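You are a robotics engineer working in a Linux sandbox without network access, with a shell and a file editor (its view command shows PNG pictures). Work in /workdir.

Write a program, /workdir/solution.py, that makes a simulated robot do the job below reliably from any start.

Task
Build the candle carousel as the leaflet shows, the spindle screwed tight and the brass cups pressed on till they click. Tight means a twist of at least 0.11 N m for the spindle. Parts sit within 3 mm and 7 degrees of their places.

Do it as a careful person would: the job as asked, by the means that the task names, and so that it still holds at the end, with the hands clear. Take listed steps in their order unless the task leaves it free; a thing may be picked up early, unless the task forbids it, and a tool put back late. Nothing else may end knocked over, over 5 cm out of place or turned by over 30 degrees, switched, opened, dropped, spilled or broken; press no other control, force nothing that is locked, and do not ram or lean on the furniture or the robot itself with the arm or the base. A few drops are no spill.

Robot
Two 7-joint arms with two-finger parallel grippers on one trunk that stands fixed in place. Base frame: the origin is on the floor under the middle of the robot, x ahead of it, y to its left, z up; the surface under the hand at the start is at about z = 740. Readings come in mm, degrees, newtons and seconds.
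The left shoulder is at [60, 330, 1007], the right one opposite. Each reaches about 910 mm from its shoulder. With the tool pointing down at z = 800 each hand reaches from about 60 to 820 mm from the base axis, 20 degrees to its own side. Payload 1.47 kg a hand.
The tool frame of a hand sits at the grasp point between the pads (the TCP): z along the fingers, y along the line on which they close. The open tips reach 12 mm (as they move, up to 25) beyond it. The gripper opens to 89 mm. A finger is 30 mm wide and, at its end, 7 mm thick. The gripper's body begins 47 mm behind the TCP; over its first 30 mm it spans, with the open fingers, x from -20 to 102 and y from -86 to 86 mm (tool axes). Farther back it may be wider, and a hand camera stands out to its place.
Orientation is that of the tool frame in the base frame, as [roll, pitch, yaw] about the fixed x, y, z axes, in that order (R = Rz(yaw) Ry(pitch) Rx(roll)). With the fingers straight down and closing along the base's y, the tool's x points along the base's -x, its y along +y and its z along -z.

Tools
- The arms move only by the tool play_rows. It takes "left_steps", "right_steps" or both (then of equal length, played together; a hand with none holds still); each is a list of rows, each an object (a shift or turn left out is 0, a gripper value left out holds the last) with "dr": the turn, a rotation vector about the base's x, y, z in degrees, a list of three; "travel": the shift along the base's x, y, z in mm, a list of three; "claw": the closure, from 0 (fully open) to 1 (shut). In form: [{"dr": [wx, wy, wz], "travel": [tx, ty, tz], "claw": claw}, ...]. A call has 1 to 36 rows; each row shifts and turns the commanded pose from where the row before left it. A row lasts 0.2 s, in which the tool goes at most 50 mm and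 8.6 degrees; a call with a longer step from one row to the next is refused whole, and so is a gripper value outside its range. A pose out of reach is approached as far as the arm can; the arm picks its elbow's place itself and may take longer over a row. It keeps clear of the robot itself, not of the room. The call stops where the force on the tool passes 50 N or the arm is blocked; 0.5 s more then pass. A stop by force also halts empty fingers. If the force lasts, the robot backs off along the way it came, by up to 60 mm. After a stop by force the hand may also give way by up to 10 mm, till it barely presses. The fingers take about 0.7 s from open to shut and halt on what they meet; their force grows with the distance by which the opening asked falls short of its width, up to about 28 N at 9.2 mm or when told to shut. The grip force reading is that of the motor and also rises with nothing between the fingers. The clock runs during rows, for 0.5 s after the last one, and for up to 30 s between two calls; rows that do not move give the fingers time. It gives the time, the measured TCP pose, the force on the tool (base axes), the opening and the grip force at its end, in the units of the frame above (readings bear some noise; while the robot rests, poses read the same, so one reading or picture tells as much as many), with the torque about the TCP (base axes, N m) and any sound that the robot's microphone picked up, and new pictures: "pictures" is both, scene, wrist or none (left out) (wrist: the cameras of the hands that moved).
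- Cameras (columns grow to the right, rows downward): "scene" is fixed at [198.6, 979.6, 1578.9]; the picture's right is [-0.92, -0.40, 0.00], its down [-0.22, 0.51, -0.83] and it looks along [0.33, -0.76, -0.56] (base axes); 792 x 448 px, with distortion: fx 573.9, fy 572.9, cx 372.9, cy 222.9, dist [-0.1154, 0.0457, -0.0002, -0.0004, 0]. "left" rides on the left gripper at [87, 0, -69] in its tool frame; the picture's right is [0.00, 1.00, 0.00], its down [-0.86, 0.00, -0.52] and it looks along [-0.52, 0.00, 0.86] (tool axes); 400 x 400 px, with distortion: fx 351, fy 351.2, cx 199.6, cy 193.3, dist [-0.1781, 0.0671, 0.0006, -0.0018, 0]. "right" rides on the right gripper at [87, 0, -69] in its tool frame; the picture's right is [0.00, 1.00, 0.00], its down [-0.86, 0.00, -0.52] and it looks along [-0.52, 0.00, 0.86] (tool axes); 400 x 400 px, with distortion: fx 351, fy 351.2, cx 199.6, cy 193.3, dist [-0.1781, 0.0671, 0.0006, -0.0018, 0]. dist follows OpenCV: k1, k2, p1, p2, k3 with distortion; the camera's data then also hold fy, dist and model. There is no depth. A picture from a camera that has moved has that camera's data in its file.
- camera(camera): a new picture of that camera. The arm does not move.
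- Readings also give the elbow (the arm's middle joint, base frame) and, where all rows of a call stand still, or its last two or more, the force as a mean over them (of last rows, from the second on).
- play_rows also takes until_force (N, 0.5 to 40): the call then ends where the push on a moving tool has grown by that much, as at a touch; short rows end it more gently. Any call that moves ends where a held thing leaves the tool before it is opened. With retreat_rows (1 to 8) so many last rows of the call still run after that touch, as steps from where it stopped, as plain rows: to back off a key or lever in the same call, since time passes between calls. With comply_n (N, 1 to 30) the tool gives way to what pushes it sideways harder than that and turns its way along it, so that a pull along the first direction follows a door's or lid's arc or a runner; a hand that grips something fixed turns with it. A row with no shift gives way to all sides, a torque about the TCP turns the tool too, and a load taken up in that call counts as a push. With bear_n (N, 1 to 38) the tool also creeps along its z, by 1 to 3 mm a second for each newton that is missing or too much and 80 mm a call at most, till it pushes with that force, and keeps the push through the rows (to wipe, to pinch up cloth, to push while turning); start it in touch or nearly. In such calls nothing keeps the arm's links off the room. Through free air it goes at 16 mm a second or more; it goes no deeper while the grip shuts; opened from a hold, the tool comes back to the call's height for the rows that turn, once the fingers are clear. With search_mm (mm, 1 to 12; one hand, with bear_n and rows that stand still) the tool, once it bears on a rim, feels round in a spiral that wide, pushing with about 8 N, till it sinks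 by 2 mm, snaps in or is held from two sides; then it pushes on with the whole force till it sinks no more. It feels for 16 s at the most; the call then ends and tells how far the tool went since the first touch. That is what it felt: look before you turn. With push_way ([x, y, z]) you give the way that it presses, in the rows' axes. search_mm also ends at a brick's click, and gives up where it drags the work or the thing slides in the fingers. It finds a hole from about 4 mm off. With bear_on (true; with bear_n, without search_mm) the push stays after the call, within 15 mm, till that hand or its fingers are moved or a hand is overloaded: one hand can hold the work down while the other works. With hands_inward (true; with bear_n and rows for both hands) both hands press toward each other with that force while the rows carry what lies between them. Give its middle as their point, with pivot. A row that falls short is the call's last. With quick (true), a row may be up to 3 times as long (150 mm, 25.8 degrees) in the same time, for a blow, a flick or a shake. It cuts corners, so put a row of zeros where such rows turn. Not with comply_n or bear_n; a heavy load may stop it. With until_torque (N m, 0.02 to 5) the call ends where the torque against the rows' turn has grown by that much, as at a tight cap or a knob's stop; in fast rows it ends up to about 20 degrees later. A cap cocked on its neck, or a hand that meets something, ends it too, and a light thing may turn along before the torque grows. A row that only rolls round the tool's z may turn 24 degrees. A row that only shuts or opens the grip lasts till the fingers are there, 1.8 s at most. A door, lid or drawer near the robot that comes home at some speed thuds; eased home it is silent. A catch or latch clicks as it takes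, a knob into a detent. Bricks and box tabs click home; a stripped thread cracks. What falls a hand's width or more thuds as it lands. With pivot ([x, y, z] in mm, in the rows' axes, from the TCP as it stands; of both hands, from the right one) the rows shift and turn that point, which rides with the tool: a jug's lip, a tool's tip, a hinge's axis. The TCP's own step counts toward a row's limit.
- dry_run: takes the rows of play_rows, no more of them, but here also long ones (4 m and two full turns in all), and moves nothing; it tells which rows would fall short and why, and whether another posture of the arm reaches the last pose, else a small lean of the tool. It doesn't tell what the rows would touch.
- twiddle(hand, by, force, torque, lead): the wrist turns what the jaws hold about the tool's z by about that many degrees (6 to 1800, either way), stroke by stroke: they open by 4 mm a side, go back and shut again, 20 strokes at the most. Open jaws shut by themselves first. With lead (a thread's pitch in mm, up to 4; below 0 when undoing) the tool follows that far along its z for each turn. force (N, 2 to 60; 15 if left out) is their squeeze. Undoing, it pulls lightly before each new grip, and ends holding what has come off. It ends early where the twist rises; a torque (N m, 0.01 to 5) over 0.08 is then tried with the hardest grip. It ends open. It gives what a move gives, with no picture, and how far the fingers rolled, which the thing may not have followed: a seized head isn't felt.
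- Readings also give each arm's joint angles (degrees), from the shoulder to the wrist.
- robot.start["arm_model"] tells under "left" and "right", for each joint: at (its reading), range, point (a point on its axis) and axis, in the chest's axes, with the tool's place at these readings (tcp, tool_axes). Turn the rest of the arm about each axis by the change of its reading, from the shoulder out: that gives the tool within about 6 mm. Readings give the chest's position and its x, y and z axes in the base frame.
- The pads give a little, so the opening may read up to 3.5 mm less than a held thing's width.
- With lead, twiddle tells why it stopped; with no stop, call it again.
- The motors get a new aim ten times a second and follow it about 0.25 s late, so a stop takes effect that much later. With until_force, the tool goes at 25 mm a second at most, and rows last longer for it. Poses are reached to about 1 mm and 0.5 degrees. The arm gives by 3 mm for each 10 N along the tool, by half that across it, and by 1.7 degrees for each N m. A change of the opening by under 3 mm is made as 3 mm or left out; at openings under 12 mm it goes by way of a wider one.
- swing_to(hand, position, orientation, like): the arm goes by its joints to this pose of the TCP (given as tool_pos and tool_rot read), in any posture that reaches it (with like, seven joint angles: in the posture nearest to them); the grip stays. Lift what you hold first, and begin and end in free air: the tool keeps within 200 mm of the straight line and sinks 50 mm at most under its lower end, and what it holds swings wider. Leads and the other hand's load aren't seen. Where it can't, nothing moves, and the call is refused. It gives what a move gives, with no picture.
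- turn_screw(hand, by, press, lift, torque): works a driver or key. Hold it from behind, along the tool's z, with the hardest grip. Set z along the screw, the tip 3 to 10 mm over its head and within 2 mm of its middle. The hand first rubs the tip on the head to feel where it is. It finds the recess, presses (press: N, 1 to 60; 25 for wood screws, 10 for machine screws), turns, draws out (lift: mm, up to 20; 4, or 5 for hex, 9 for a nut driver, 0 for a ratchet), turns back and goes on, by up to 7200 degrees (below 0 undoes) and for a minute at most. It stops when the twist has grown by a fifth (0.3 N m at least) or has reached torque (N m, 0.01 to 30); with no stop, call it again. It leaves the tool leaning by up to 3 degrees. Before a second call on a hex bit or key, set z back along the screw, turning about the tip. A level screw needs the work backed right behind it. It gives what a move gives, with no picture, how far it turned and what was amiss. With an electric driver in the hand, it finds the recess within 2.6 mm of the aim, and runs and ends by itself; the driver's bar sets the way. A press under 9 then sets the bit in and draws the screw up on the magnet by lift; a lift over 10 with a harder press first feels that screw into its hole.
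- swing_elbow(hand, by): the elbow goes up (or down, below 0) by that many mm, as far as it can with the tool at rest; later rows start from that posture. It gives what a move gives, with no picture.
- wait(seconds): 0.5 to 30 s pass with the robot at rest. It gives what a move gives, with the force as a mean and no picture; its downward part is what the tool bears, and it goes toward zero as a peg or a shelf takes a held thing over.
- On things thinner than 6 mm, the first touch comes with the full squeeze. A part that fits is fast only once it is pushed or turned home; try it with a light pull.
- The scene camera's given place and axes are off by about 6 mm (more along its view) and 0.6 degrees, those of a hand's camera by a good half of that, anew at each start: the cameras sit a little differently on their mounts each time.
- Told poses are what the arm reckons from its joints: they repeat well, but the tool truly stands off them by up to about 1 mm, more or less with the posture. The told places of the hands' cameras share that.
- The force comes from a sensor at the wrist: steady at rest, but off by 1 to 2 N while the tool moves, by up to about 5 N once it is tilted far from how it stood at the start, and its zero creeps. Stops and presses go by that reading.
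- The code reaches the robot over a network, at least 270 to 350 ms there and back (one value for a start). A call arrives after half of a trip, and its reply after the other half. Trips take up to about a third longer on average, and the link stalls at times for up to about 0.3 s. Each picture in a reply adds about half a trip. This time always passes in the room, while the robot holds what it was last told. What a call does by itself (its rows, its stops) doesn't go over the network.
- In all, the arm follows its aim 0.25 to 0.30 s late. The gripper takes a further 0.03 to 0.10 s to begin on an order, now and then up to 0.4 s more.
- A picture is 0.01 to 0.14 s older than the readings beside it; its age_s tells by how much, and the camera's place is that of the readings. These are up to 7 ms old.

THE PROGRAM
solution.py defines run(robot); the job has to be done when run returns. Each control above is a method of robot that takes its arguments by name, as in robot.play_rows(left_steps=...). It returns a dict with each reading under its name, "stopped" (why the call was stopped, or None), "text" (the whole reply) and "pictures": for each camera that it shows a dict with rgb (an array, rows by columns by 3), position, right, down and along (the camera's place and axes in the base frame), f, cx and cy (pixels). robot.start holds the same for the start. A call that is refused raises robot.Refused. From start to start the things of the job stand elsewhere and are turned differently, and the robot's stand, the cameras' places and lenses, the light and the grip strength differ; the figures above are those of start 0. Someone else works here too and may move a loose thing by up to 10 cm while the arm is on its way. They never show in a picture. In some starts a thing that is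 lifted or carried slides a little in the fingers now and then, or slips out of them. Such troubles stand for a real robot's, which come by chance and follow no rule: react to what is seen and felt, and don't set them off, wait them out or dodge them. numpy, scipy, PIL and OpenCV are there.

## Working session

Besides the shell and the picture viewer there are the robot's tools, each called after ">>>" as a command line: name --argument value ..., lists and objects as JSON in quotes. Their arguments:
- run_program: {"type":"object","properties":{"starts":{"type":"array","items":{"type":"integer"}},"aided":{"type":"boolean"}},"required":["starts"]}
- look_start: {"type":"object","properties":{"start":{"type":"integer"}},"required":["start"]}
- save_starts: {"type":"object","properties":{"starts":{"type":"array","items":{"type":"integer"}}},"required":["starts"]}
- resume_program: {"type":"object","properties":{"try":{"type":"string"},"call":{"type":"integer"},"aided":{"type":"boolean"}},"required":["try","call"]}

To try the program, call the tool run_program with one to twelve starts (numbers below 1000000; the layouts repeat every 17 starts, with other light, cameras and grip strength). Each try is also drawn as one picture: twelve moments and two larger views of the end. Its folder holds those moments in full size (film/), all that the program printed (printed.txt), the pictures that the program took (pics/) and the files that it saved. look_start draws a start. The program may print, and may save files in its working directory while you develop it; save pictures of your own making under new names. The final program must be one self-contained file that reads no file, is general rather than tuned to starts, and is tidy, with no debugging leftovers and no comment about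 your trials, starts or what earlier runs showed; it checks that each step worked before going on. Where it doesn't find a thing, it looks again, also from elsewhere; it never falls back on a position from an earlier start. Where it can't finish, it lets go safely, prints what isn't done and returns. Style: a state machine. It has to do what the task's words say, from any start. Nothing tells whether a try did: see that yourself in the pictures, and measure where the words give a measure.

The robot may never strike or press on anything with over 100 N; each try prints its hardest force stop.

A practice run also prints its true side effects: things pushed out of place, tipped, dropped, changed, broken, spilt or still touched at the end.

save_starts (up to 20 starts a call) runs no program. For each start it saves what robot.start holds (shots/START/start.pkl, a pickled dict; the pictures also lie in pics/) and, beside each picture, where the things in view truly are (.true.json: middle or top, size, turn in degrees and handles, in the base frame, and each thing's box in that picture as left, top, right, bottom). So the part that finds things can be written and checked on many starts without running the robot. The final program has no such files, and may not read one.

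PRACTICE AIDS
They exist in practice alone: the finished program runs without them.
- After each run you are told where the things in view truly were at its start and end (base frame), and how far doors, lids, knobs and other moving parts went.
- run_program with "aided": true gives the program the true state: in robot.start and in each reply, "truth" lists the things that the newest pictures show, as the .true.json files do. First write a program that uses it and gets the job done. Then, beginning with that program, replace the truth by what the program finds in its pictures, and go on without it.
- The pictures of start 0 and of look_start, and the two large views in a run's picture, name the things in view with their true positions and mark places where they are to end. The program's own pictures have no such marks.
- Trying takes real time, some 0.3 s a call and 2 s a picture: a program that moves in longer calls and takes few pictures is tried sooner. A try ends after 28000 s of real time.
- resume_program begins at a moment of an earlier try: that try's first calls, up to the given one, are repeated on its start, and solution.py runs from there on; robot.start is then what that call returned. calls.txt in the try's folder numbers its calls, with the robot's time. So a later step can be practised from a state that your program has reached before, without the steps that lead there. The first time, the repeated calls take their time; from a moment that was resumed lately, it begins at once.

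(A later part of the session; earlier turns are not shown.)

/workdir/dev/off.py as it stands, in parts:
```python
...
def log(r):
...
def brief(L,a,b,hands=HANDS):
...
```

```bash
cd /workdir/dev; cat m4_cell.py; cat off.py
```

```text
# ---------------------------------------------------------------- the robot among the things

DRAW_BACK = 55


def drawn_back(T, by=DRAW_BACK):
    return T @ pose((0, 0, -by))


class Trouble(Exception):
    """A step did not go as it should."""


class Refusal(Trouble):
    """The robot would not take a call, and nothing moved."""


class NoWay(Trouble):
    """No free way leads to a posture."""


class Thing:
    """One part: loose, held in a hand, or mounted on a host."""

    def __init__(self, kind, T):
        self.kind, self.pose = kind, T
        self.hand = self.grasp = self.in_hand = self.rest = self.host = self.offset = None

    @property
    def loose(self):
        return not self.hand and not self.host

    @property
    def spot(self):
        return put(self.pose, self.kind.anchor)

    @property
    def cloud(self):
        return put(self.pose, self.kind.cloud)

    def lose(self):
        """It is no longer where it was: the table below is the first place to look."""
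        self.hand = self.host = None
        self.pose = shifted(self.pose, EZ * (TABLE - self.cloud[:, 2].min()))


class Cell:
    """The robot's controls and readings, with what it knows of the room and the things in it."""

    def __init__(self, robot):
        self.robot, self.reading = robot, dict(robot.start)
        self.room, self.things, self.floor = None, [], TABLE + 170
        self.mounts, self.doubt, self.whites = {hand: np.eye(4) for hand in HANDS}, 5.0, {}
        self.engaged, self.sounds, self.unrest, self.rng = {}, [], 0, np.random.default_rng(5)

    def call(self, control, **arguments):
        try:
            reply = getattr(self.robot, control)(**arguments)
        except self.robot.Refused as refusal:
            raise Refusal(f"{control} was refused: {refusal}") from refusal
        self.reading.update(reply)
        self.sounds += [line for line in reply["text"].splitlines() if line.startswith("heard")]
        self.update_poses()
        for thing in self.things:
            if thing.hand and self.opening(thing.hand) < 0.3 * thing.grasp.width:
                thing.lose()
                raise Trouble(f"the {thing.kind.name} has slipped out of the fingers")
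        return reply

    def update_poses(self):
        for thing in self.things:
            if thing.hand:
                thing.pose = self.tool(thing.hand) @ thing.in_hand
            elif thing.host:
                thing.pose = thing.host.pose @ thing.offset

    def tool(self, hand):
        axes = Rotation.from_euler("xyz", self.reading[hand + "_tool_rot"], degrees=True).as_matrix()
        return pose(self.reading[hand + "_tool_pos"], axes)

    def joints(self, hand):
        return np.array(self.reading[hand + "_joint angles"], float)

    def opening(self, hand):
        return max(0.0, self.reading[hand + "_opening"])

    def force(self, hand):
        return np.array(self.reading[hand + "_contact_force"], float)

    def load(self, hand):
        return next((thing for thing in self.things if thing.hand == hand), None)

    def all_of(self, kind):
        return [thing for thing in self.things if thing.kind is kind]

    def end(self, hand):
        load = self.load(hand)
        return hand_balls(self.opening(hand), put(load.in_hand, load.kind.cloud) if load else ())

    def whim(self):
        """A random cost that grows with each trouble, so that a plan that failed isn't chosen again and again."""
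        return self.rng.uniform(0, 5 * min(self.unrest, 4))

    def surroundings(self, hand, without=(), parked=False):
        """The obstacles of an arm, with the other arm as it stands or as it would stand parked."""
        other = OTHER[hand]
        clouds = [thing.cloud for thing in self.things if not thing.hand and thing not in without]
        cloud = np.concatenate(clouds + [self.room.cloud if self.room else np.zeros((1, 3))])
        q, end = (PARKED[other], hand_balls(89)) if parked else (self.joints(other), self.end(other))
        centres, radii, _ = balls_at(other, q, end)
        return Surroundings(self, hand, cloud, (centres, radii + 7))

    def shapes(self, without=()):
        shapes = [(thing.kind.solids, thing.pose) for thing in self.things if thing not in without]
        return shapes + (self.room.screens() if self.room else [])

    def arm_shapes(self, hand):
        origins, axes = links(hand, self.joints(hand))
        shapes = [(solids, pose(origins[0, k], axes[0, k])) for k, solids in enumerate(LINK_SOLIDS[hand])]
        return shapes + [(hand_solids(self.opening(hand)) + LENS_BOX, self.tool(hand))]

    def view_of(self, camera, picture):
        screens = [shape for hand in HANDS if hand != camera for shape in self.arm_shapes(hand)]
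        if camera in HANDS:
            screens.append((hand_solids(self.opening(camera)), self.tool(camera)))
        doubt = self.doubt if camera in HANDS else 7.0
        return View(picture, camera, screens, doubt, self.mounts.get(camera), self.whites.get(camera))

    def look(self, camera):
        return self.view_of(camera, self.call("camera", camera=camera)["pictures"][camera])

    def play(self, hand, rows, **options):
        """Play rows with one hand; returns why it stopped early, or None."""
        for start in range(0, len(rows), 36):
            stop = self.call("play_rows", **{hand + "_steps": rows[start:start + 36]}, **options)["stopped"]
            if stop:
                return stop
        return None

    def glide(self, hand, T, pace=25.0, **options):
        """Straight move to a tool pose at 'pace' mm a row; returns why it stopped early, or None."""
        now = self.tool(hand)
        shift, spin = T[:3, 3] - now[:3, 3], turn_of(T[:3, :3] @ now[:3, :3].T)
        count = math.ceil(max(norm(shift) / pace, norm(spin) / 5, 1))
        return self.play(hand, [{"travel": (shift / count).tolist(), "dr": (spin / count).tolist()}] * count, **options)

    def move(self, hand, T, pace=25.0, within=2.0, **options):
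        """Straight move that has to arrive."""
        for leeway in (1, 1, 1.3, 1.7, 2.2):
            if max(apart(T, self.tool(hand))) < within * leeway:
                return
            stop = self.glide(hand, T, pace, **options)
            if stop:
                raise Trouble(f"the {hand} hand was stopped: {stop}")
        if apart(T, self.tool(hand))[0] > 4:
            raise Trouble(f"the {hand} hand falls short of its aim")

    def press(self, hand, push, zero):
        """One step toward an upward force on the tool and none sideways; the arm gives most along the fingers."""
        along, lack = self.tool(hand)[:3, 2], EZ * push - (self.force(hand) - zero)
        self.play(hand, [{"travel": (-0.15 * lack - 0.22 * along * (along @ lack)).tolist()}])
        return self.force(hand)[2] - zero[2]

    def set_opening(self, hand, opening):
        if opening == 0 or abs(opening - self.opening(hand)) > 2:
            self.play(hand, [{"claw": float(np.clip(1 - opening / 89, 0, 1))}])

    def reach_in(self, hand, grasp, tool):
        """Go in along the fingers and shut them."""
        self.move(hand, drawn_back(tool, 35), within=0.6)
        self.engaged[hand] = grasp.opening
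        self.glide(hand, tool, 5, until_force=8)
        dbg("  in", (inv(tool) @ self.tool(hand))[:3, 3], self.force(hand))
        if apart(tool, self.tool(hand))[0] > 3:
            raise Trouble(f"the {hand} hand met something on its way in")
        self.set_opening(hand, 0)

    def close_on(self, hand, grasp, tool):
        """Take a grasp, and check the width between the pads."""
        self.reach_in(hand, grasp, tool)
        dbg("  shut", self.reading[hand + "_opening"], grasp.width, self.reading[hand + "_grip_force"], self.force(hand))
        leeway = 2.5 + 0.4 * max(0, grasp.opening - grasp.width - 12)
        if not max(grasp.width - 4.5, 0.3 * grasp.width) < self.opening(hand) < grasp.width + leeway:
            raise Trouble(f"the {hand} hand shut to {self.opening(hand):.0f} mm on a width of {grasp.width} mm")

    def disengage(self, hand):
        """Open the fingers as they were before the grasp, and draw them back."""
        if hand in self.engaged:
            self.set_opening(hand, self.engaged.pop(hand))
            self.move(hand, drawn_back(self.tool(hand)), 12)

    def swing(self, hand, q, splits=2):
        """Go by the joints into a posture, in halves if that is refused. Tells whether the arm is in that posture."""
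        T = tool_at(hand, q)
        orientation = Rotation.from_matrix(T[:3, :3]).as_euler("xyz", degrees=True).tolist()
        try:
            stop = self.call("swing_to", hand=hand, position=T[:3, 3].tolist(), orientation=orientation,
                             like=q.tolist())["stopped"]
        except Refusal:
            if not splits:
                raise
            return self.swing(hand, (self.joints(hand) + q) / 2, splits - 1) and self.swing(hand, q, splits - 1)
        if stop:
            raise Trouble(f"the {hand} arm was stopped: {stop}")
        return norm(links(hand, q)[0] - links(hand, self.joints(hand))[0]).max() < 50

    def go(self, hand, q, make_way=True):
        """Rise into free air, swing over and come down into a posture. The other arm is parked if need be."""
        for _ in range(4):
            end, around = self.end(hand), self.surroundings(hand)
            start, goal = around.free_air(self.joints(hand), end, 28), around.free_air(q, end)
            route = None if start is None or goal is None else around.route(start, goal, end)
            if route:
                self.move(hand, tool_at(hand, start))
                if all(self.swing(hand, step) for a, b in zip(route, route[1:]) for step in steps_between(a, b)):
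                    return self.move(hand, tool_at(hand, q))
            elif make_way:
                make_way = False
                self.go(OTHER[hand], PARKED[OTHER[hand]], False)
            elif start is None:
                self.swing(hand, around.way_up(self.joints(hand), end))
            else:
                break
        raise NoWay(f"no free way for the {hand} arm")

    def park(self, hand):
        if abs(self.joints(hand) - PARKED[hand]).max() > 12:
            self.go(hand, PARKED[hand])
from lib import *
import lib, pickle, glob, types, time
def rundir(r): return glob.glob('/workdir/runs/%03d_start%s'%((r,'*') if isinstance(r,int) else r))[0]
def log(r):
    out={}
    for p in glob.glob(rundir(r)+'/log*.pkl'):
        f=open(p,'rb')
        while True:
            try: n,c,a,rep=pickle.load(f)
            except EOFError: break
            out[n]=(c,a,rep)
    return dict(sorted(out.items()))
class Diverged(BaseException): pass
class Replay:
    class Refused(Exception): pass
    def __init__(s,L,n,strict=True): s.L,s.n,s.strict=L,n,strict
    def __getattr__(s,name):
        def f(**a):
            s.n+=1
            if s.n not in s.L or s.L[s.n][0]!=name: raise Diverged((s.n,name,s.L.get(s.n,[None])[0]))
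            return s.L[s.n][2]
        return f
def state(r,n,L=None,name='*'):
    p=sorted(glob.glob(rundir(r)+'/state_%04d_%s.pkl'%(n,name)),key=lambda p:__import__('os').path.getmtime(p))[0]
    return load_state(p,Replay(L or {},n))
def view(job,L,n):
    c,a,rep=L[n]; cell=job.cell; keep=dict(cell.reading)
    for k in sorted(L):
        if k<=n: cell.reading.update(L[k][2])
    v=cell.view_of(a['camera'],rep['pictures'][a['camera']]); v.truth=rep.get('truth'); v.rgb=rep['pictures'][a['camera']]['rgb']; cell.reading=keep
    return v
PAL=np.array([(110,110,110),(120,200,230),(20,60,120),(0,0,255),(0,255,255),(255,0,0)],float)
def mats(v,scale=1):
    m=v.maps.copy(); m[...,GREY]*=1-m[...,BLACK]
    return cv2.resize(np.clip(m@PAL,0,255).astype(np.uint8),None,fx=scale,fy=scale,interpolation=cv2.INTER_NEAREST)[::-1,::-1]
def draw(v,items=(),scale=1,screens=None):
    im=np.clip(v.image[...,::-1]*130,0,255).astype(np.uint8); im=cv2.resize(im,None,fx=scale,fy=scale,interpolation=cv2.INTER_CUBIC)
    items=[(s,shifted(T,v.drift)) for s,T in items]
    for k,(solids,T) in enumerate(items):
        o=v.outline(solids,T,(v.screens if screens is None else screens)+items[:k]+items[k+1:],3)
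        if not len(o): continue
        e=v.edges(o,T,3)
        for u,k in zip(v.pixels(put(T,o[:,:3])),e):
            cv2.circle(im,tuple(np.round((u+0.5)*scale-0.5).astype(int)),0 if scale<2 else 1,(0,255,0) if abs(k)<1.3 else (255,0,0) if np.isfinite(k) else (255,0,255),-1)
    return np.ascontiguousarray(im[::-1,::-1])
def crop(im,v,spot,half,scale=1):
    u=(v.size-1-v.pixels(np.array(spot,float)))*scale; h=half*scale
    return cv2.getRectSubPix(np.ascontiguousarray(im),(2*h,2*h),tuple(u.astype(float)))
def grid(ims,name='a.png',cols=3):
    ims=list(ims)
    while len(ims)%cols: ims.append(np.zeros_like(ims[0]))
    cv2.imwrite('/workdir/view/'+name,np.vstack([np.hstack(ims[i:i+cols]) for i in range(0,len(ims),cols)]))
def cams(L): return [(n,a['camera']) for n,(c,a,r) in L.items() if c=='camera']
def brief(L,a,b,hands=HANDS):
    for n in range(a,b+1):
        if n not in L: continue
        c,ar,r=L[n]; h=ar.get('hand') or ar.get('camera') or ('left' if 'left_steps' in ar else 'right')
        if c=='camera': print(n,'camera',h); continue
        rows=ar.get(h+'_steps'); info=''
        if rows: info='%dx%s'%(len(rows),{k:np.round(v,1).tolist() for k,v in rows[0].items()})
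        if c=='swing_to': info='like '+str(np.round(ar['like']).astype(int).tolist())
        print(n,c[:5],h[0],info,'| t%.0f'%r['t'],np.round(r[h+'_tool_pos']).astype(int).tolist(),'F',r[h+'_contact_force'],'o',r[h+'_opening'],np.round(r[h+'_joint angles']).astype(int).tolist(),(r['stopped'] or '')[:50])
def pics(L,ns,name='a.png',cols=4,s=1):
    ims=[]
    for n in ns:
        c=L[n][1]['camera']; im=cv2.resize(np.ascontiguousarray(L[n][2]['pictures'][c]['rgb'][::-1,::-1,::-1]),None,fx=s,fy=s); cv2.putText(im,'%d %s'%(n,c),(5,15),0,0.5,(255,255,255)); ims.append(im)
    grid(ims,name,min(cols,len(ims)))
```

```bash
cd /workdir/dev; cat m5_plan.py
```

```text
# ---------------------------------------------------------------- choosing grasps and viewpoints


class Stance:
    """A hand at a part: the tool's pose, and the postures there and drawn back along the fingers."""

    def __init__(self, cost, hand, q, back=None, grasp=None, part=None):
        self.cost, self.hand, self.q, self.back, self.grasp, self.part = cost, hand, q, back, grasp, part
        self.tool, self.onward, self.slide = tool_at(hand, q), None, None


def best_first(trials):
    """Each trial yields rising costs and, if it succeeds, a Stance at last. Yields the stances, cheapest first."""
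    heap = [(0, k, trial) for k, trial in enumerate(trials)]
    while heap:
        _, k, trial = heapq.heappop(heap)
        if isinstance(trial, Stance):
            yield trial
            continue
        step = next(trial, None)
        if step is not None:
            heapq.heappush(heap, (step.cost, k, step) if isinstance(step, Stance) else (step, k, trial))


def best(trials):
    return next(best_first(trials), None)


def good_postures(around, Q, end, near=None, floor=TABLE):
    """The few best of some postures that keep clear, with their costs."""
    Q = Q[::len(Q) // 70 + 1]
    gaps = around.gaps(Q, end, floor)
    costs = strain(Q) + 0.015 * np.maximum(0, 45 - gaps) ** 2
    if near is not None:
        costs += 0.02 * abs(Q - near).sum(1)
    return [(costs[k], Q[k]) for k in np.argsort(costs) if gaps[k] > 13][:9:3]


def gets_away(around, q, T, end):
    """Can the arm go straight from a posture to a tool pose, and from there into free air?"""
    q = follow(around.hand, q, T)
    return q is not None and around.gaps(q, NO_END)[0] > 10 and around.free_air(q, end) is not None


def stance_trial(around, kind, grasp, part, tool, cost, near=None, slide=0 * EX):
    """Can the hand stand so at a part, draw back from there empty, and slide and rise from there loaded?"""
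    cost += around.whim()
    yield cost
    Q = postures(around.hand, tool)
    if not len(Q):
        return
    yield cost + strain(Q).min()
    least = np.inf
    way_in = [drawn_back(tool, d) for d in (0, 18, 36, DRAW_BACK)]
    for T in way_in + [shifted(tool, slide + EZ * h) for h in (3, 20, 45)]:
        gap, above = around.hand_gap(T, grasp.boxes)
        least = min(least, gap)
        if gap < 2 or above < 1.2:
            return
    cost += 0.2 * max(0, 12 - least) ** 2
    yield cost + strain(Q).min()
    empty, loaded = hand_balls(grasp.opening), hand_balls(grasp.width, put(inv(tool) @ part, kind.cloud))
    for extra, q in good_postures(around, Q, NO_END, near):
        yield cost + extra
        if gets_away(around, q, drawn_back(tool), empty) and gets_away(around, q, shifted(tool, slide), loaded):
            yield Stance(cost + extra, around.hand, q, follow(around.hand, q, drawn_back(tool)), grasp, part)
            return


class Planner:
    """Plans how one part gets from where it is to one of its goals (poses)."""

    def __init__(self, cell, thing, goals):
        self.cell, self.thing, self.kind, self.goals = cell, thing, thing.kind, goals
        self.around = {hand: cell.surroundings(hand, [thing], parked=True) for hand in HANDS}
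        self.known = {}

    def once(self, key, work):
            self.known[key] = work()

    def best_stance(self, hand, grasp, in_hand, parts, near=None):
        """The best stance in which the held part has one of some poses, given as (cost, pose)."""
        return best(stance_trial(self.around[hand], self.kind, grasp, part, part @ inv(in_hand), cost, near)
                    for cost, part in parts)

    def placing(self, hand, grasp, in_hand, goals, near=None):
        """The best stance in which the held part lies at one of the goals, spun in any way that it may be."""
        parts = ((cost, goal @ spin) for cost, goal in goals for spin in self.kind.spins)
        return self.best_stance(hand, grasp, in_hand, parts, near)

    def fitting(self, hand, grasp):
        return grasp.fitting and self.once((hand, grasp), lambda: self.placing(hand, grasp, grasp.in_hand, self.goals))

    def takers(self, giver, grasp, in_hand):
        """Fitting grasps that the other hand can take meanwhile: (cost, grasp, its tool in the giver's tool frame)."""
        own, offers = box_points(grasp.boxes), []
        for other in self.kind.grasps:
            fitting = self.fitting(OTHER[giver], other)
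            for spin in self.kind.spins[::2] if fitting else ():
                T = in_hand @ spin @ other.tool
                gap = np.inf
                for A in (T, drawn_back(T, 25), shifted(T, EZ * 25)):
                    gap = min(gap, box_gap(other.boxes, put(inv(A), own))) if gap > 8 else gap
                if gap > 8:
                    offers.append((other.cost + fitting.cost + 0.1 * max(0, 25 - gap) ** 2, other, T))
        return sorted(offers, key=lambda offer: offer[0])

    def free_spots(self, hand):
        """Places on the table with room for the part, as (cost, point); handy ones are cheapest."""
        grid = np.mgrid[320:640:30, -400:400:30, TABLE:TABLE + 1].reshape(3, -1).T
        room = cKDTree(self.around[hand].cloud[:, :2]).query(grid[:, :2])[0]
        room = np.minimum(room, self.cell.room.gap(grid + EZ * 20))
        room -= self.kind.reach
        costs = 0.04 * norm(grid[:, :2] - [430, 0.4 * SHOULDER[hand][1]]) + 0.01 * np.maximum(0, 90 - room) ** 2
        return [(costs[k], grid[k]) for k in np.argsort(costs) if room[k] > 12]

    def resting(self, hand, grasp, in_hand, attitudes):
        """The best stance for laying the part down, turned any way, in the first of the attitudes that has one."""
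        spots = self.once(("spots", hand), lambda: self.free_spots(hand)[:24:4])
        for attitude in [UPRIGHT] * self.kind.stands + FLAT * (self.kind is VANE) + attitudes:
            origin = -attitude @ self.kind.anchor * [1, 1, 0] - EZ * (self.kind.hull @ attitude[2]).min()
            if put(pose(origin, attitude) @ inv(in_hand), box_corners(grasp.boxes))[:, 2].min() < 0:
                continue
            parts = [(cost, pose(spot + spin @ origin, spin @ attitude))
                     for cost, spot in spots for spin in rot_z(np.arange(0, 360, 30))]
            stance = self.best_stance(hand, grasp, in_hand, parts)
            if stance:
                return stance
        return None

    def onward(self, hand, grasp):
        """The cost of going on from a grasp: to the goal, by the other hand, or by way of the table."""
        fitting = self.fitting(hand, grasp)
        if fitting:
            return fitting.cost
        takers = self.takers(hand, grasp, grasp.in_hand)
        if takers:
            return 15 + takers[0][0]
        return 70

    def depth_in(self, shapes, shifts):
        """How deep the part gets into any of the shapes at the shifts; below zero if it stays clear."""
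        points = (self.thing.cloud + np.array(shifts)[:, None]).reshape(-1, 3)
        gaps = (solid.distance(put(inv(T), points)).min() for solids, T in shapes for solid in solids)
        return -min(gaps, default=np.inf)

    def way_out(self):
        """The level slide that the part needs to get from under other loose parts."""
        near = [(t.kind.solids, t.pose) for t in self.cell.things if t.loose and t is not self.thing
                and norm(t.spot - self.thing.spot) < t.kind.reach + self.kind.reach + 60]
        racks = [(Room.RACKS, self.cell.room.pose)]
        allowed = [max(self.depth_in(shapes, [0 * EX]), -2) + 0.5 for shapes in (near, near + racks)]
        ways = [rot_z(a) @ -EX for a in sorted(range(-150, 181, 30), key=abs)]
        for slide in [0 * EX] + [way * length for length in (15, 30, 50, 70) for way in ways]:
            if self.depth_in(near, slide + np.outer(range(3, 60, 3), EZ)) < allowed[0]:
                if not slide.any() or self.depth_in(near + racks, np.linspace(0 * EX, slide, 12) + EZ) < allowed[1]:
                    return slide
        return 0 * EX

    def pick_trial(self, hand, grasp, spin, penalty):
        part, slide = self.thing.pose @ spin, self.once("way out", self.way_out)
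        cost = grasp.cost + penalty
        for step in stance_trial(self.around[hand], self.kind, grasp, part, part @ grasp.tool, cost, None, slide):
            if not isinstance(step, Stance):
                yield step
                continue
            yield step.cost
            key = "onward", hand, grasp.in_hand.tobytes(), grasp.opening
            onward = self.once(key, lambda: self.onward(hand, grasp))
            step.cost, step.slide = step.cost + onward, slide
            yield step

    def pick(self, failed):
        """The best stance for picking the part up; grasps that failed on it before cost more."""
        stances = best_first(self.pick_trial(hand, grasp, spin, 15 * failed.count(grasp))
                             for hand in HANDS for grasp in self.kind.grasps for spin in self.kind.spins)
        return next(stances, None)

    def roomy_shifts(self):
        """Level shifts that take the part to where there is more room and less of a reach, as (cost, shift)."""
        shapes, offers = self.cell.shapes([self.thing]), []
        allowed = max(self.depth_in(shapes, [0 * EX]), -2)
        for shift in (rot_z(a) @ EX * length for length in (35, 60, 90) for a in range(0, 360, 30)):
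            cloud = self.thing.cloud + shift
            room = min(self.around["left"].tree.query(cloud)[0].min(), self.cell.room.gap(cloud).min() - 20)
            reach = min(norm((self.thing.spot + shift - shoulder)[:2]) for shoulder in SHOULDER.values())
            blocked = max(0, self.depth_in(shapes, np.linspace(0 * EX, shift, 10) + EZ) - allowed)
            cost = 0.01 * max(0, 50 - room) ** 2 + 0.25 * max(0, reach - 600, 350 - reach) + 5 * blocked
            offers.append((cost + self.cell.whim(), shift))
        offers.sort(key=lambda offer: offer[0])
        return [(cost - offers[0][0], shift) for cost, shift in offers[:10]]

    def rough_pinch(self, spot, axes):
        """A grasp of whatever of the part lies round a spot, square or not, with the tool's axes as given; or None."""
        cloud, tool = self.thing.cloud, pose(spot + axes[:, 2] * (10 - tip_reach(0)), axes)
        for _ in range(3):
            local = put(inv(tool), cloud)
            nipped = local[(abs(local[:, 0]) < 17) & (local[:, 2] < tip_reach(0) + 2) & (abs(local[:, 1]) < 36), 1]
            if not len(nipped):
                return None
            width, tool = np.ptp(nipped), tool @ pose(EY * (nipped.min() + nipped.max()) / 2)
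            boxes = hand_boxes(0, width + 10)
            tool = drawn_back(tool, min(0, put(tool, box_corners(boxes))[:, 2].min() - TABLE - 1.6) / axes[2, 2])
        local = put(inv(tool), cloud)
        bite = ((abs(local[:, :2]) < (13, width / 2 + 1)).all(1) & (local[:, 2] < tip_reach(width) - 2)).sum()
        way_in = np.concatenate([local + EZ * d for d in (0, 10, 20, 35)])
        if bite < 4 or box_gap(hand_boxes(width + 9, width + 10), way_in) < 1.5:
            return None
        grasp = Grasp(inv(self.thing.pose) @ tool, width, 0.4 * width + 120 / bite, False, 10)
        grasp.boxes = boxes
        return grasp

    def tug_trial(self, hand, spot, axes):
        around, part, cost = self.around[hand], self.thing.pose, 0.2 * angle(axes[:, 2], -EZ)
        yield cost
        grasp = self.once(("rough", spot.tobytes(), axes.tobytes()), lambda: self.rough_pinch(spot, axes))
        if not grasp:
            return
        for step in stance_trial(around, self.kind, grasp, part, part @ grasp.tool, cost + grasp.cost):
            if not isinstance(step, Stance):
                yield step
                continue
            for extra, shift in self.once("shifts", self.roomy_shifts):
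                yield step.cost + extra
                q = step.q
                for T in (shifted(step.tool, share * shift + EZ * 3) for share in (0.25, 0.5, 0.75, 1)):
                    q = follow(hand, q, T)
                    if q is None or around.gaps(q, NO_END)[0] < 10 or around.hand_gap(T, grasp.boxes)[0] < 2:
                        break
                else:
                    back, empty = drawn_back(T), hand_balls(grasp.opening)
                    if around.hand_gap(back, grasp.boxes)[0] > 2 and gets_away(around, q, back, empty):
                        step.cost, step.slide = step.cost + extra, shift
                        yield step
                        return

    def tug(self):
        """The best stance for pinching the part anyhow and pulling it over the table by 'slide'."""
        cloud = self.thing.cloud
        spots = [cloud[cloud[:, 2].argmax()]]
        while len(spots) < 7:
            spots.append(cloud[(norm(cloud[:, None] - spots).min(1) + cloud[:, 2]).argmax()])
        attitudes = [align(EZ, -up) @ rot_z(roll) for up in directions(160)[:56] for roll in range(0, 360, 20)]
        hands = [hand for hand in HANDS if norm(self.thing.spot - SHOULDER[hand]) < 1000]
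        return best(self.tug_trial(hand, spot, axes) for spot in spots for axes in attitudes for hand in hands)

    def meeting_trial(self, giver, cost, tool, grasp, relative):
        taker, other, cost = OTHER[giver], tool @ relative, cost + self.cell.whim()
        yield cost
        Q, P = postures(giver, tool), postures(taker, other)
        if not len(Q) or not len(P):
            return
        yield cost + strain(Q).min() + strain(P).min()
        giving, taking = self.around[giver], self.around[taker]
        for extra, q in good_postures(giving, Q, self.cell.end(giver), floor=giving.floor)[:1]:
            beside = taking.beside(balls_at(giver, q, hand_balls(self.thing.grasp.opening)))
            for more, p in good_postures(beside, P, NO_END):
                back, away = follow(taker, p, drawn_back(other)), follow(giver, q, drawn_back(tool))
                if back is None or away is None:
                    continue
                empty = hand_balls(grasp.opening)
                gaps = [around.gaps(posture, empty, around.floor)
                        for around, posture in ((beside, back), (taking, p), (giving, away))]
                if np.min(gaps) > 13:
                    stance = Stance(cost + extra + more, giver, q, away)
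                    stance.onward = Stance(0, taker, p, back, grasp)
                    yield stance
                    return

    def meeting(self):
        """The giver's stance for a handover low over a free part of the table; 'onward' is the taker's."""
        giver, rng, trials = self.thing.hand, np.random.default_rng(4), []
        takers = self.takers(giver, self.thing.grasp, self.thing.in_hand)[:12]
        spots = self.free_spots(giver)[:80]
        if not takers or not spots:
            return None
        inward = unit([0.35, -0.6 * np.sign(SHOULDER[giver][1]), -0.7])
        for axes in Rotation.random(2500, random_state=4).as_matrix():
            cost, grasp, relative = takers[rng.integers(len(takers))]
            lean = angle(axes[:, 2], inward), angle(axes @ relative[:3, 2], inward * [1, -1, 1])
            if max(lean) < 75:
                price, spot = spots[rng.integers(len(spots))]
                height = rng.uniform(110, 260)
                tool = pose(spot + EZ * height - axes @ relative[:3, 3] / 2, axes)
                cost = cost + 0.3 * price + 0.04 * (height + abs(spot[1])) + 0.08 * sum(lean)
                trials.append(self.meeting_trial(giver, cost, tool, grasp, relative))
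        return best(trials)


def view_trials(cell, hand, marks, ranges, elevations, wish, ignore, parked):
    """Trials for stances from which a hand's camera sees the marks; 'wish' prices each line of sight."""
    marks = np.reshape(marks, (-1, 3))
    around, end, near = cell.surroundings(hand, parked=parked), hand_balls(89), cell.joints(hand)
    screens = cell.shapes(ignore) + ([] if parked else cell.arm_shapes(OTHER[hand]))

    def trial(cost, distance, elevation, azimuth, roll):
        axes = rot_z(azimuth) @ rot_y(90 + elevation) @ rot_z(90 + roll)
        eye = marks.mean(0) - axes[:, 2] * distance
        cost += around.whim() + (wish(axes[:, 2]) if wish else 0)
        yield cost
        Q = postures(hand, pose(eye, axes) @ inv(LENS))
        if len(Q):
            yield cost + strain(Q).min()
            cost += 60 * (cast(eye, screens, marks - eye)[0] < 1).mean()
            yield cost + strain(Q).min()
            for extra, q in good_postures(around, Q, end, near, cell.floor)[:1]:
                yield Stance(cost + extra, hand, q)

    rolls = (0, 60, -60, 120, -120, 180)
    choices = itertools.product(enumerate(ranges), enumerate(elevations), range(0, 360, 20), rolls)
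    return [trial(5 * i + 3 * j + 0.02 * abs(roll), distance, elevation, azimuth, roll)
            for (i, distance), (j, elevation), azimuth, roll in choices]
```

```bash
cd /workdir/dev; python3 sm.py 27:112 | head -60; python3 - <<'E'
from off import *
L=log((27,112))
brief(L,100,150)
E
```

```text
##### 027_start112 call,t,real,cpu ('531', '1148', '1329', '219')
 spindle:L75 P81 (l g0 c23.2) b H91 b !!Trouble: the spindle has slipped out of the fingers!! R I113 
 spindle:L123 P127 (r g27 c31.5) b H137 !!Trouble: the spindle has slipped out of the fingers!! R <thud, thud> I141 
 spindle:L146 survey152 search_carousel170 survey178 search_carousel198 survey205 search_carousel225 survey231 search_carousel249 survey257 search_carousel274 survey283 search_carousel303 survey310 search_carousel328 survey335 search_carousel353 survey359 search_carousel380 survey387 search_carousel405 survey411 search_carousel429 survey436 search_carousel456 survey463 search_carousel480 survey487 search_carousel505 survey513 search_carousel531
100 swing r like [44, 19, -13, 102, 73, 66, 124] | t248 [466, 144, 1012] F [-0.3, -0.6, 0.1] o 38.4 [42, 19, -10, 102, 73, 66, 124] 
101 play_ r 3x{'travel': [-0.0, 0.1, -20.1], 'dr': [0.1, 0.0, 0.0]} | t250 [466, 144, 951] F [-0.7, -0.8, 0.2] o 38.4 [41, 24, -9, 104, 77, 64, 117] 
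102 camera right
103 play_ r 1x{'travel': [-6.1, 20.1, -8.7], 'dr': [-0.2, -0.3, 0.0]} | t252 [459, 164, 943] F [-0.5, -0.8, 0.2] o 38.4 [42, 26, -8, 103, 78, 61, 117] 
104 play_ r 1x{'travel': [0.1, -0.5, -0.4], 'dr': [0.2, 0.5, -0.1]} | t253 [460, 164, 943] F [-0.4, -0.5, 0.1] o 38.4 [42, 26, -8, 103, 78, 62, 117] 
105 play_ r 8x{'travel': [-1.2, 3.6, -2.2], 'dr': [-0.0, -0.0, -0.0]} | t255 [450, 193, 925] F [-0.5, -0.7, 0.3] o 38.4 [44, 29, -6, 101, 80, 58, 116] 
106 play_ r 1x{'claw': 1.0} | t257 [450, 192, 925] F [-0.2, -0.8, 0.2] o 25.6 [44, 29, -6, 101, 80, 58, 116] 
107 play_ l 1x{'claw': 0.7} | t258 [430, 271, 894] F [-0.4, -0.6, -0.9] o 26.4 [-4, -3, -4, 136, 34, 66, 76] 
108 play_ l 5x{'travel': [1.5, 5.9, 9.1], 'dr': [0.0, 0.0, 0.0]} | t260 [437, 300, 939] F [-0.7, -1.3, -1.3] o 26.4 [-6, -5, -6, 130, 30, 74, 78] 
109 swing l like [-20, -38, 0, 132, 0, 86, 0] | t263 [327, 427, 1077] F [0.1, -0.2, -0.6] o 26.4 [-20, -38, 0, 132, 0, 86, 0] 
110 swing r like [56, 6, -12, 111, 44, 61, 128] | t265 [355, 127, 1004] F [-0.2, -0.6, -0.6] o 25.6 [52, 6, -8, 111, 44, 60, 128] 
111 swing r like [68, -1, -25, 117, 0, 64, 143] | t268 [401, -14, 971] F [-0.1, -0.1, -0.1] o 6.1 [52, -1, -9, 117, 0, 64, 144] stopped (right hand): the held thing left the tool
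112 play_ r 1x{'claw': 0.6} | t269 [401, -14, 971] F [-0.2, -0.2, 0.1] o 38.1 [52, -1, -9, 117, 0, 64, 144] 
113 play_ r 5x{'travel': [0.1, 0.0, 11.0], 'dr': [0.0, 0.0, 0.0]} | t271 [401, -15, 1027] F [0.0, 0.0, -0.2] o 38.1 [51, -2, -8, 110, 0, 73, 144] 
114 swing r like [45, -15, -14, 142, 4, 46, 128] | t274 [392, -114, 916] F [-0.1, -0.5, -0.1] o 38.1 [45, -15, -15, 142, 4, 46, 128] 
115 play_ r 1x{'claw': 0.0} | t275 [392, -114, 916] F [-0.2, -0.4, -0.1] o 88.8 [45, -15, -15, 142, 4, 46, 128] 
116 camera right
117 swing r like [53, -12, -24, 133, 6, 48, 90] | t278 [444, -97, 962] F [-0.2, -0.2, -0.2] o 88.8 [48, -11, -20, 133, 7, 48, 89] 
118 swing r like [60, 16, -9, 105, -5, 65, -46] | t282 [392, 63, 917] F [0.0, 0.1, 0.0] o 88.8 [55, 16, -3, 105, -6, 66, -45] 
119 camera right
120 swing r like [49, 6, 8, 106, -9, 72, -60] | t286 [355, 61, 984] F [-0.4, -0.1, -0.4] o 88.8 [56, 6, 1, 107, -8, 71, -61] 
121 camera right
122 swing r like [34, 12, -3, 99, 8, 75, 48] | t291 [486, -48, 984] F [-0.3, 0.1, -0.1] o 88.8 [33, 12, -3, 99, 8, 75, 48] 
123 camera right
124 swing r like [44, 33, -4, 77, 8, 77, 38] | t298 [498, 79, 930] F [-0.3, 0.0, -0.7] o 88.8 [44, 33, -5, 76, 8, 78, 38] 
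125 camera right
126 swing r like [67, 25, -7, 89, -5, 70, -58] | t302 [363, 157, 930] F [0.1, -0.1, -0.6] o 88.8 [64, 25, -4, 89, -6, 71, -58] 
127 camera right
128 play_ r 1x{'claw': 0.7} | t315 [363, 157, 930] F [0.0, -0.1, -0.3] o 25.6 [64, 25, -4, 89, -6, 70, -57] 
129 swing r like [53, 13, -11, 127, 53, 33, -92] | t318 [411, 59, 848] F [-0.1, -0.8, -0.2] o 25.6 [55, 13, -13, 127, 53, 33, -92] 
130 play_ r 1x{'travel': [-0.2, 0.4, -15.4], 'dr': [0.0, -0.1, 0.2]} | t319 [411, 60, 833] F [-0.2, -0.4, 0.1] o 25.6 [54, 15, -12, 127, 56, 32, -94] 
131 camera right
132 play_ r 1x{'travel': [-1.4, 9.6, -19.6], 'dr': [-0.0, 0.0, 0.1]} | t320 [410, 69, 813] F [-0.3, -0.4, 0.0] o 25.6 [54, 19, -10, 126, 59, 30, -97] 
133 play_ r 1x{'travel': [0.4, 0.6, 0.1], 'dr': [-0.0, 0.0, -0.3]} | t321 [410, 70, 813] F [-0.1, -0.4, -0.3] o 25.6 [54, 19, -10, 126, 59, 30, -97] 
134 play_ r 1x{'travel': [0.1, -0.5, 0.5], 'dr': [-0.0, 0.0, 0.2]} | t322 [411, 69, 814] F [-0.1, -0.3, -0.1] o 25.6 [54, 19, -10, 126, 59, 30, -97] 
135 play_ r 8x{'travel': [-0.3, 2.2, -3.9], 'dr': [-0.0, 0.0, 0.0]} | t325 [408, 87, 782] F [0.0, -0.8, 0.2] o 25.6 [53, 24, -7, 122, 64, 28, -101] 
136 play_ r 1x{'claw': 1.0} | t326 [408, 87, 782] F [0.1, -0.7, 0.2] o 13.6 [53, 24, -7, 123, 64, 28, -101] 
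137 play_ r 5x{'travel': [0.0, 0.0, 5.0], 'dr': [0.0, 0.0, 0.0]} | t328 [407, 86, 807] F [0.0, -0.5, -0.4] o 13.6 [54, 21, -8, 123, 59, 29, -96] 
138 play_ r 3x{'travel': [0.1, 0.1, 20.0], 'dr': [0.0, 0.0, 0.0]} | t331 [408, 87, 868] F [0.0, -0.4, -0.3] o 13.6 [55, 13, -11, 124, 49, 34, -86] 
139 swing r like [42, 34, 9, 97, 66, 54, -64] | t333 [353, 246, 887] F [-0.4, -0.3, -0.2] o 0.0 [42, 33, 10, 98, 63, 52, -64] stopped (right hand): the held thing left the tool
140 play_ r 1x{'claw': 0.7} | t334 [353, 246, 886] F [-0.3, -0.4, -0.1] o 25.9 [42, 33, 10, 98, 63, 52, -64] 
141 play_ r 5x{'travel': [4.7, -7.4, 6.6], 'dr': [0.0, 0.0, 0.0]} | t336 [376, 208, 919] F [-0.2, -0.8, -0.1] o 25.9 [38, 28, 9, 100, 61, 57, -63] 
142 swing r like [68, 9, -14, 114, -7, 61, -62] | t339 [362, 54, 916] F [-0.1, 0.3, -0.2] o 25.9 [64, 9, -9, 114, -8, 61, -61] 
143 play_ r 1x{'claw': 0.0} | t340 [362, 54, 916] F [0.0, 0.0, -0.4] o 88.3 [64, 9, -9, 114, -8, 61, -61] 
144 camera right
145 swing r like [32, 8, -5, 115, 10, 60, 62] | t345 [475, -82, 916] F [0.1, -0.4, -0.6] o 88.3 [38, 8, -11, 115, 11, 60, 62] 
146 camera right
147 swing r like [-6, -44, 3, 131, 2, 92, 0] | t348 [313, -335, 1104] F [0.0, 0.2, -0.1] o 88.3 [-6, -44, 3, 131, 2, 92, 0] 
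148 swing l like [5, -10, 1, 135, 5, 63, 24] | t349 [423, 275, 920] F [-0.7, 0.1, -0.8] o 26.4 [5, -10, 1, 134, 4, 64, 24] 
149 play_ l 1x{'claw': 0.0} | t351 [423, 276, 920] F [-0.2, 0.0, -0.9] o 88.8 [5, -10, 1, 135, 5, 64, 24] 
150 camera left
```

```bash
cd /workdir/dev; python3 sm.py 27:116 | cut -c1-330; python3 sm.py 27:123 | cut -c1-600; python3 sm.py 27:119 | cut -c1-330 | grep -n '!!' ; python3 sm.py 27:122 | cut -c1-330 | grep '!!'
```

```text
##### 027_start116 call,t,real,cpu ('975', '1977', '2434', '328')
 candle:L440 P446 (r g5 c12.1) b A461 ... M484 t-0.25 
 vane:L652 P658 (r g204 c65.0) {665 play_rows stopped in row 1 (right hand): the force on the tool passed its limit at 50 N (the readi} b H667 !!Trouble: the vane doesn't show in the right hand!! R !!Trouble: the vane has slipped out of the fingers!! R I678 
 vane:L686 survey692 
 vane:L711 P716 (r g0 c32.2) b A728 .. M743 t13.8  S-3.28 
 vane:L815 P822 (r g83 c30.1) b H832 rf b A856 ... M878 t-1.08 
 vane:L884 P892 (r g13 c35.7) b H902 b A924 ... M951 t-1.30 level957 I970
##### 027_start123 call,t,real,cpu ('1132', '2490', '3049', '562')
 cup:L241 P250 (l g5 c8.98) b !!Trouble: the cup has slipped out of the fingers!! R I263 
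 candle:L351 P360 (l g5 c7.46) b A373 ..... M405 t-1.04 
 vane:L636 P642 (r g210 c66.9) b H652 b A674 ... M697 t2.70 
 vane:L705 P710 (r g29 c26.5) b H718 b A741 .. M759 t14.7  S-2.60 
 vane:L766 P772 tug772 !!Trouble: there is no getting at a vane as it lies!! R I772 
 vane:L780 P785 (r g17 c47.7) b H795 b A820 .. M841 t14.4  S-2.87 CS849 
 vane:L856 P861 tug861 !!Trouble: there is no getting at a vane as it lies!! R I861 
 vane:L868 P874 tug874 !!Trouble: there is no getting at a vane as it lies!! R I874 
 vane:L880 P885 tug885 !!Trouble: there is no getting at a vane as it lies!! R I885 
 vane:L891 P897 tug897 !!Trouble: there is no getting at a vane as it lies!! R I897 
 vane:L901 P906 tug906 !!Trouble: there is no getting at a vane as it lies!! R I906 
 vane:L912 P917 tug917 !!Trouble: there is no getting at a vane as it lies!! R I917 
 vane:L923 P929 tug929 !!Trouble: there is no getting at a vane as it lies!! R I929 
 vane:L953 P959 (r g28 c36.7) b H969 b A989 .. M1005 t-1.57 CS1011 search_carousel1017 survey1024 
 vane:L1049 P1055 (r g82 c32.6) b H1065 b A1086 .. M1107 t14.4  S-1.42 level1114 I1126
3: cup:L225 P233 (l g7 c12.8) !!Trouble: the left hand met something on its way in!! R I241 
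 cup:L279 P288 (l g7 c13.7) !!Trouble: the left hand met something on its way in!! R I297 
```

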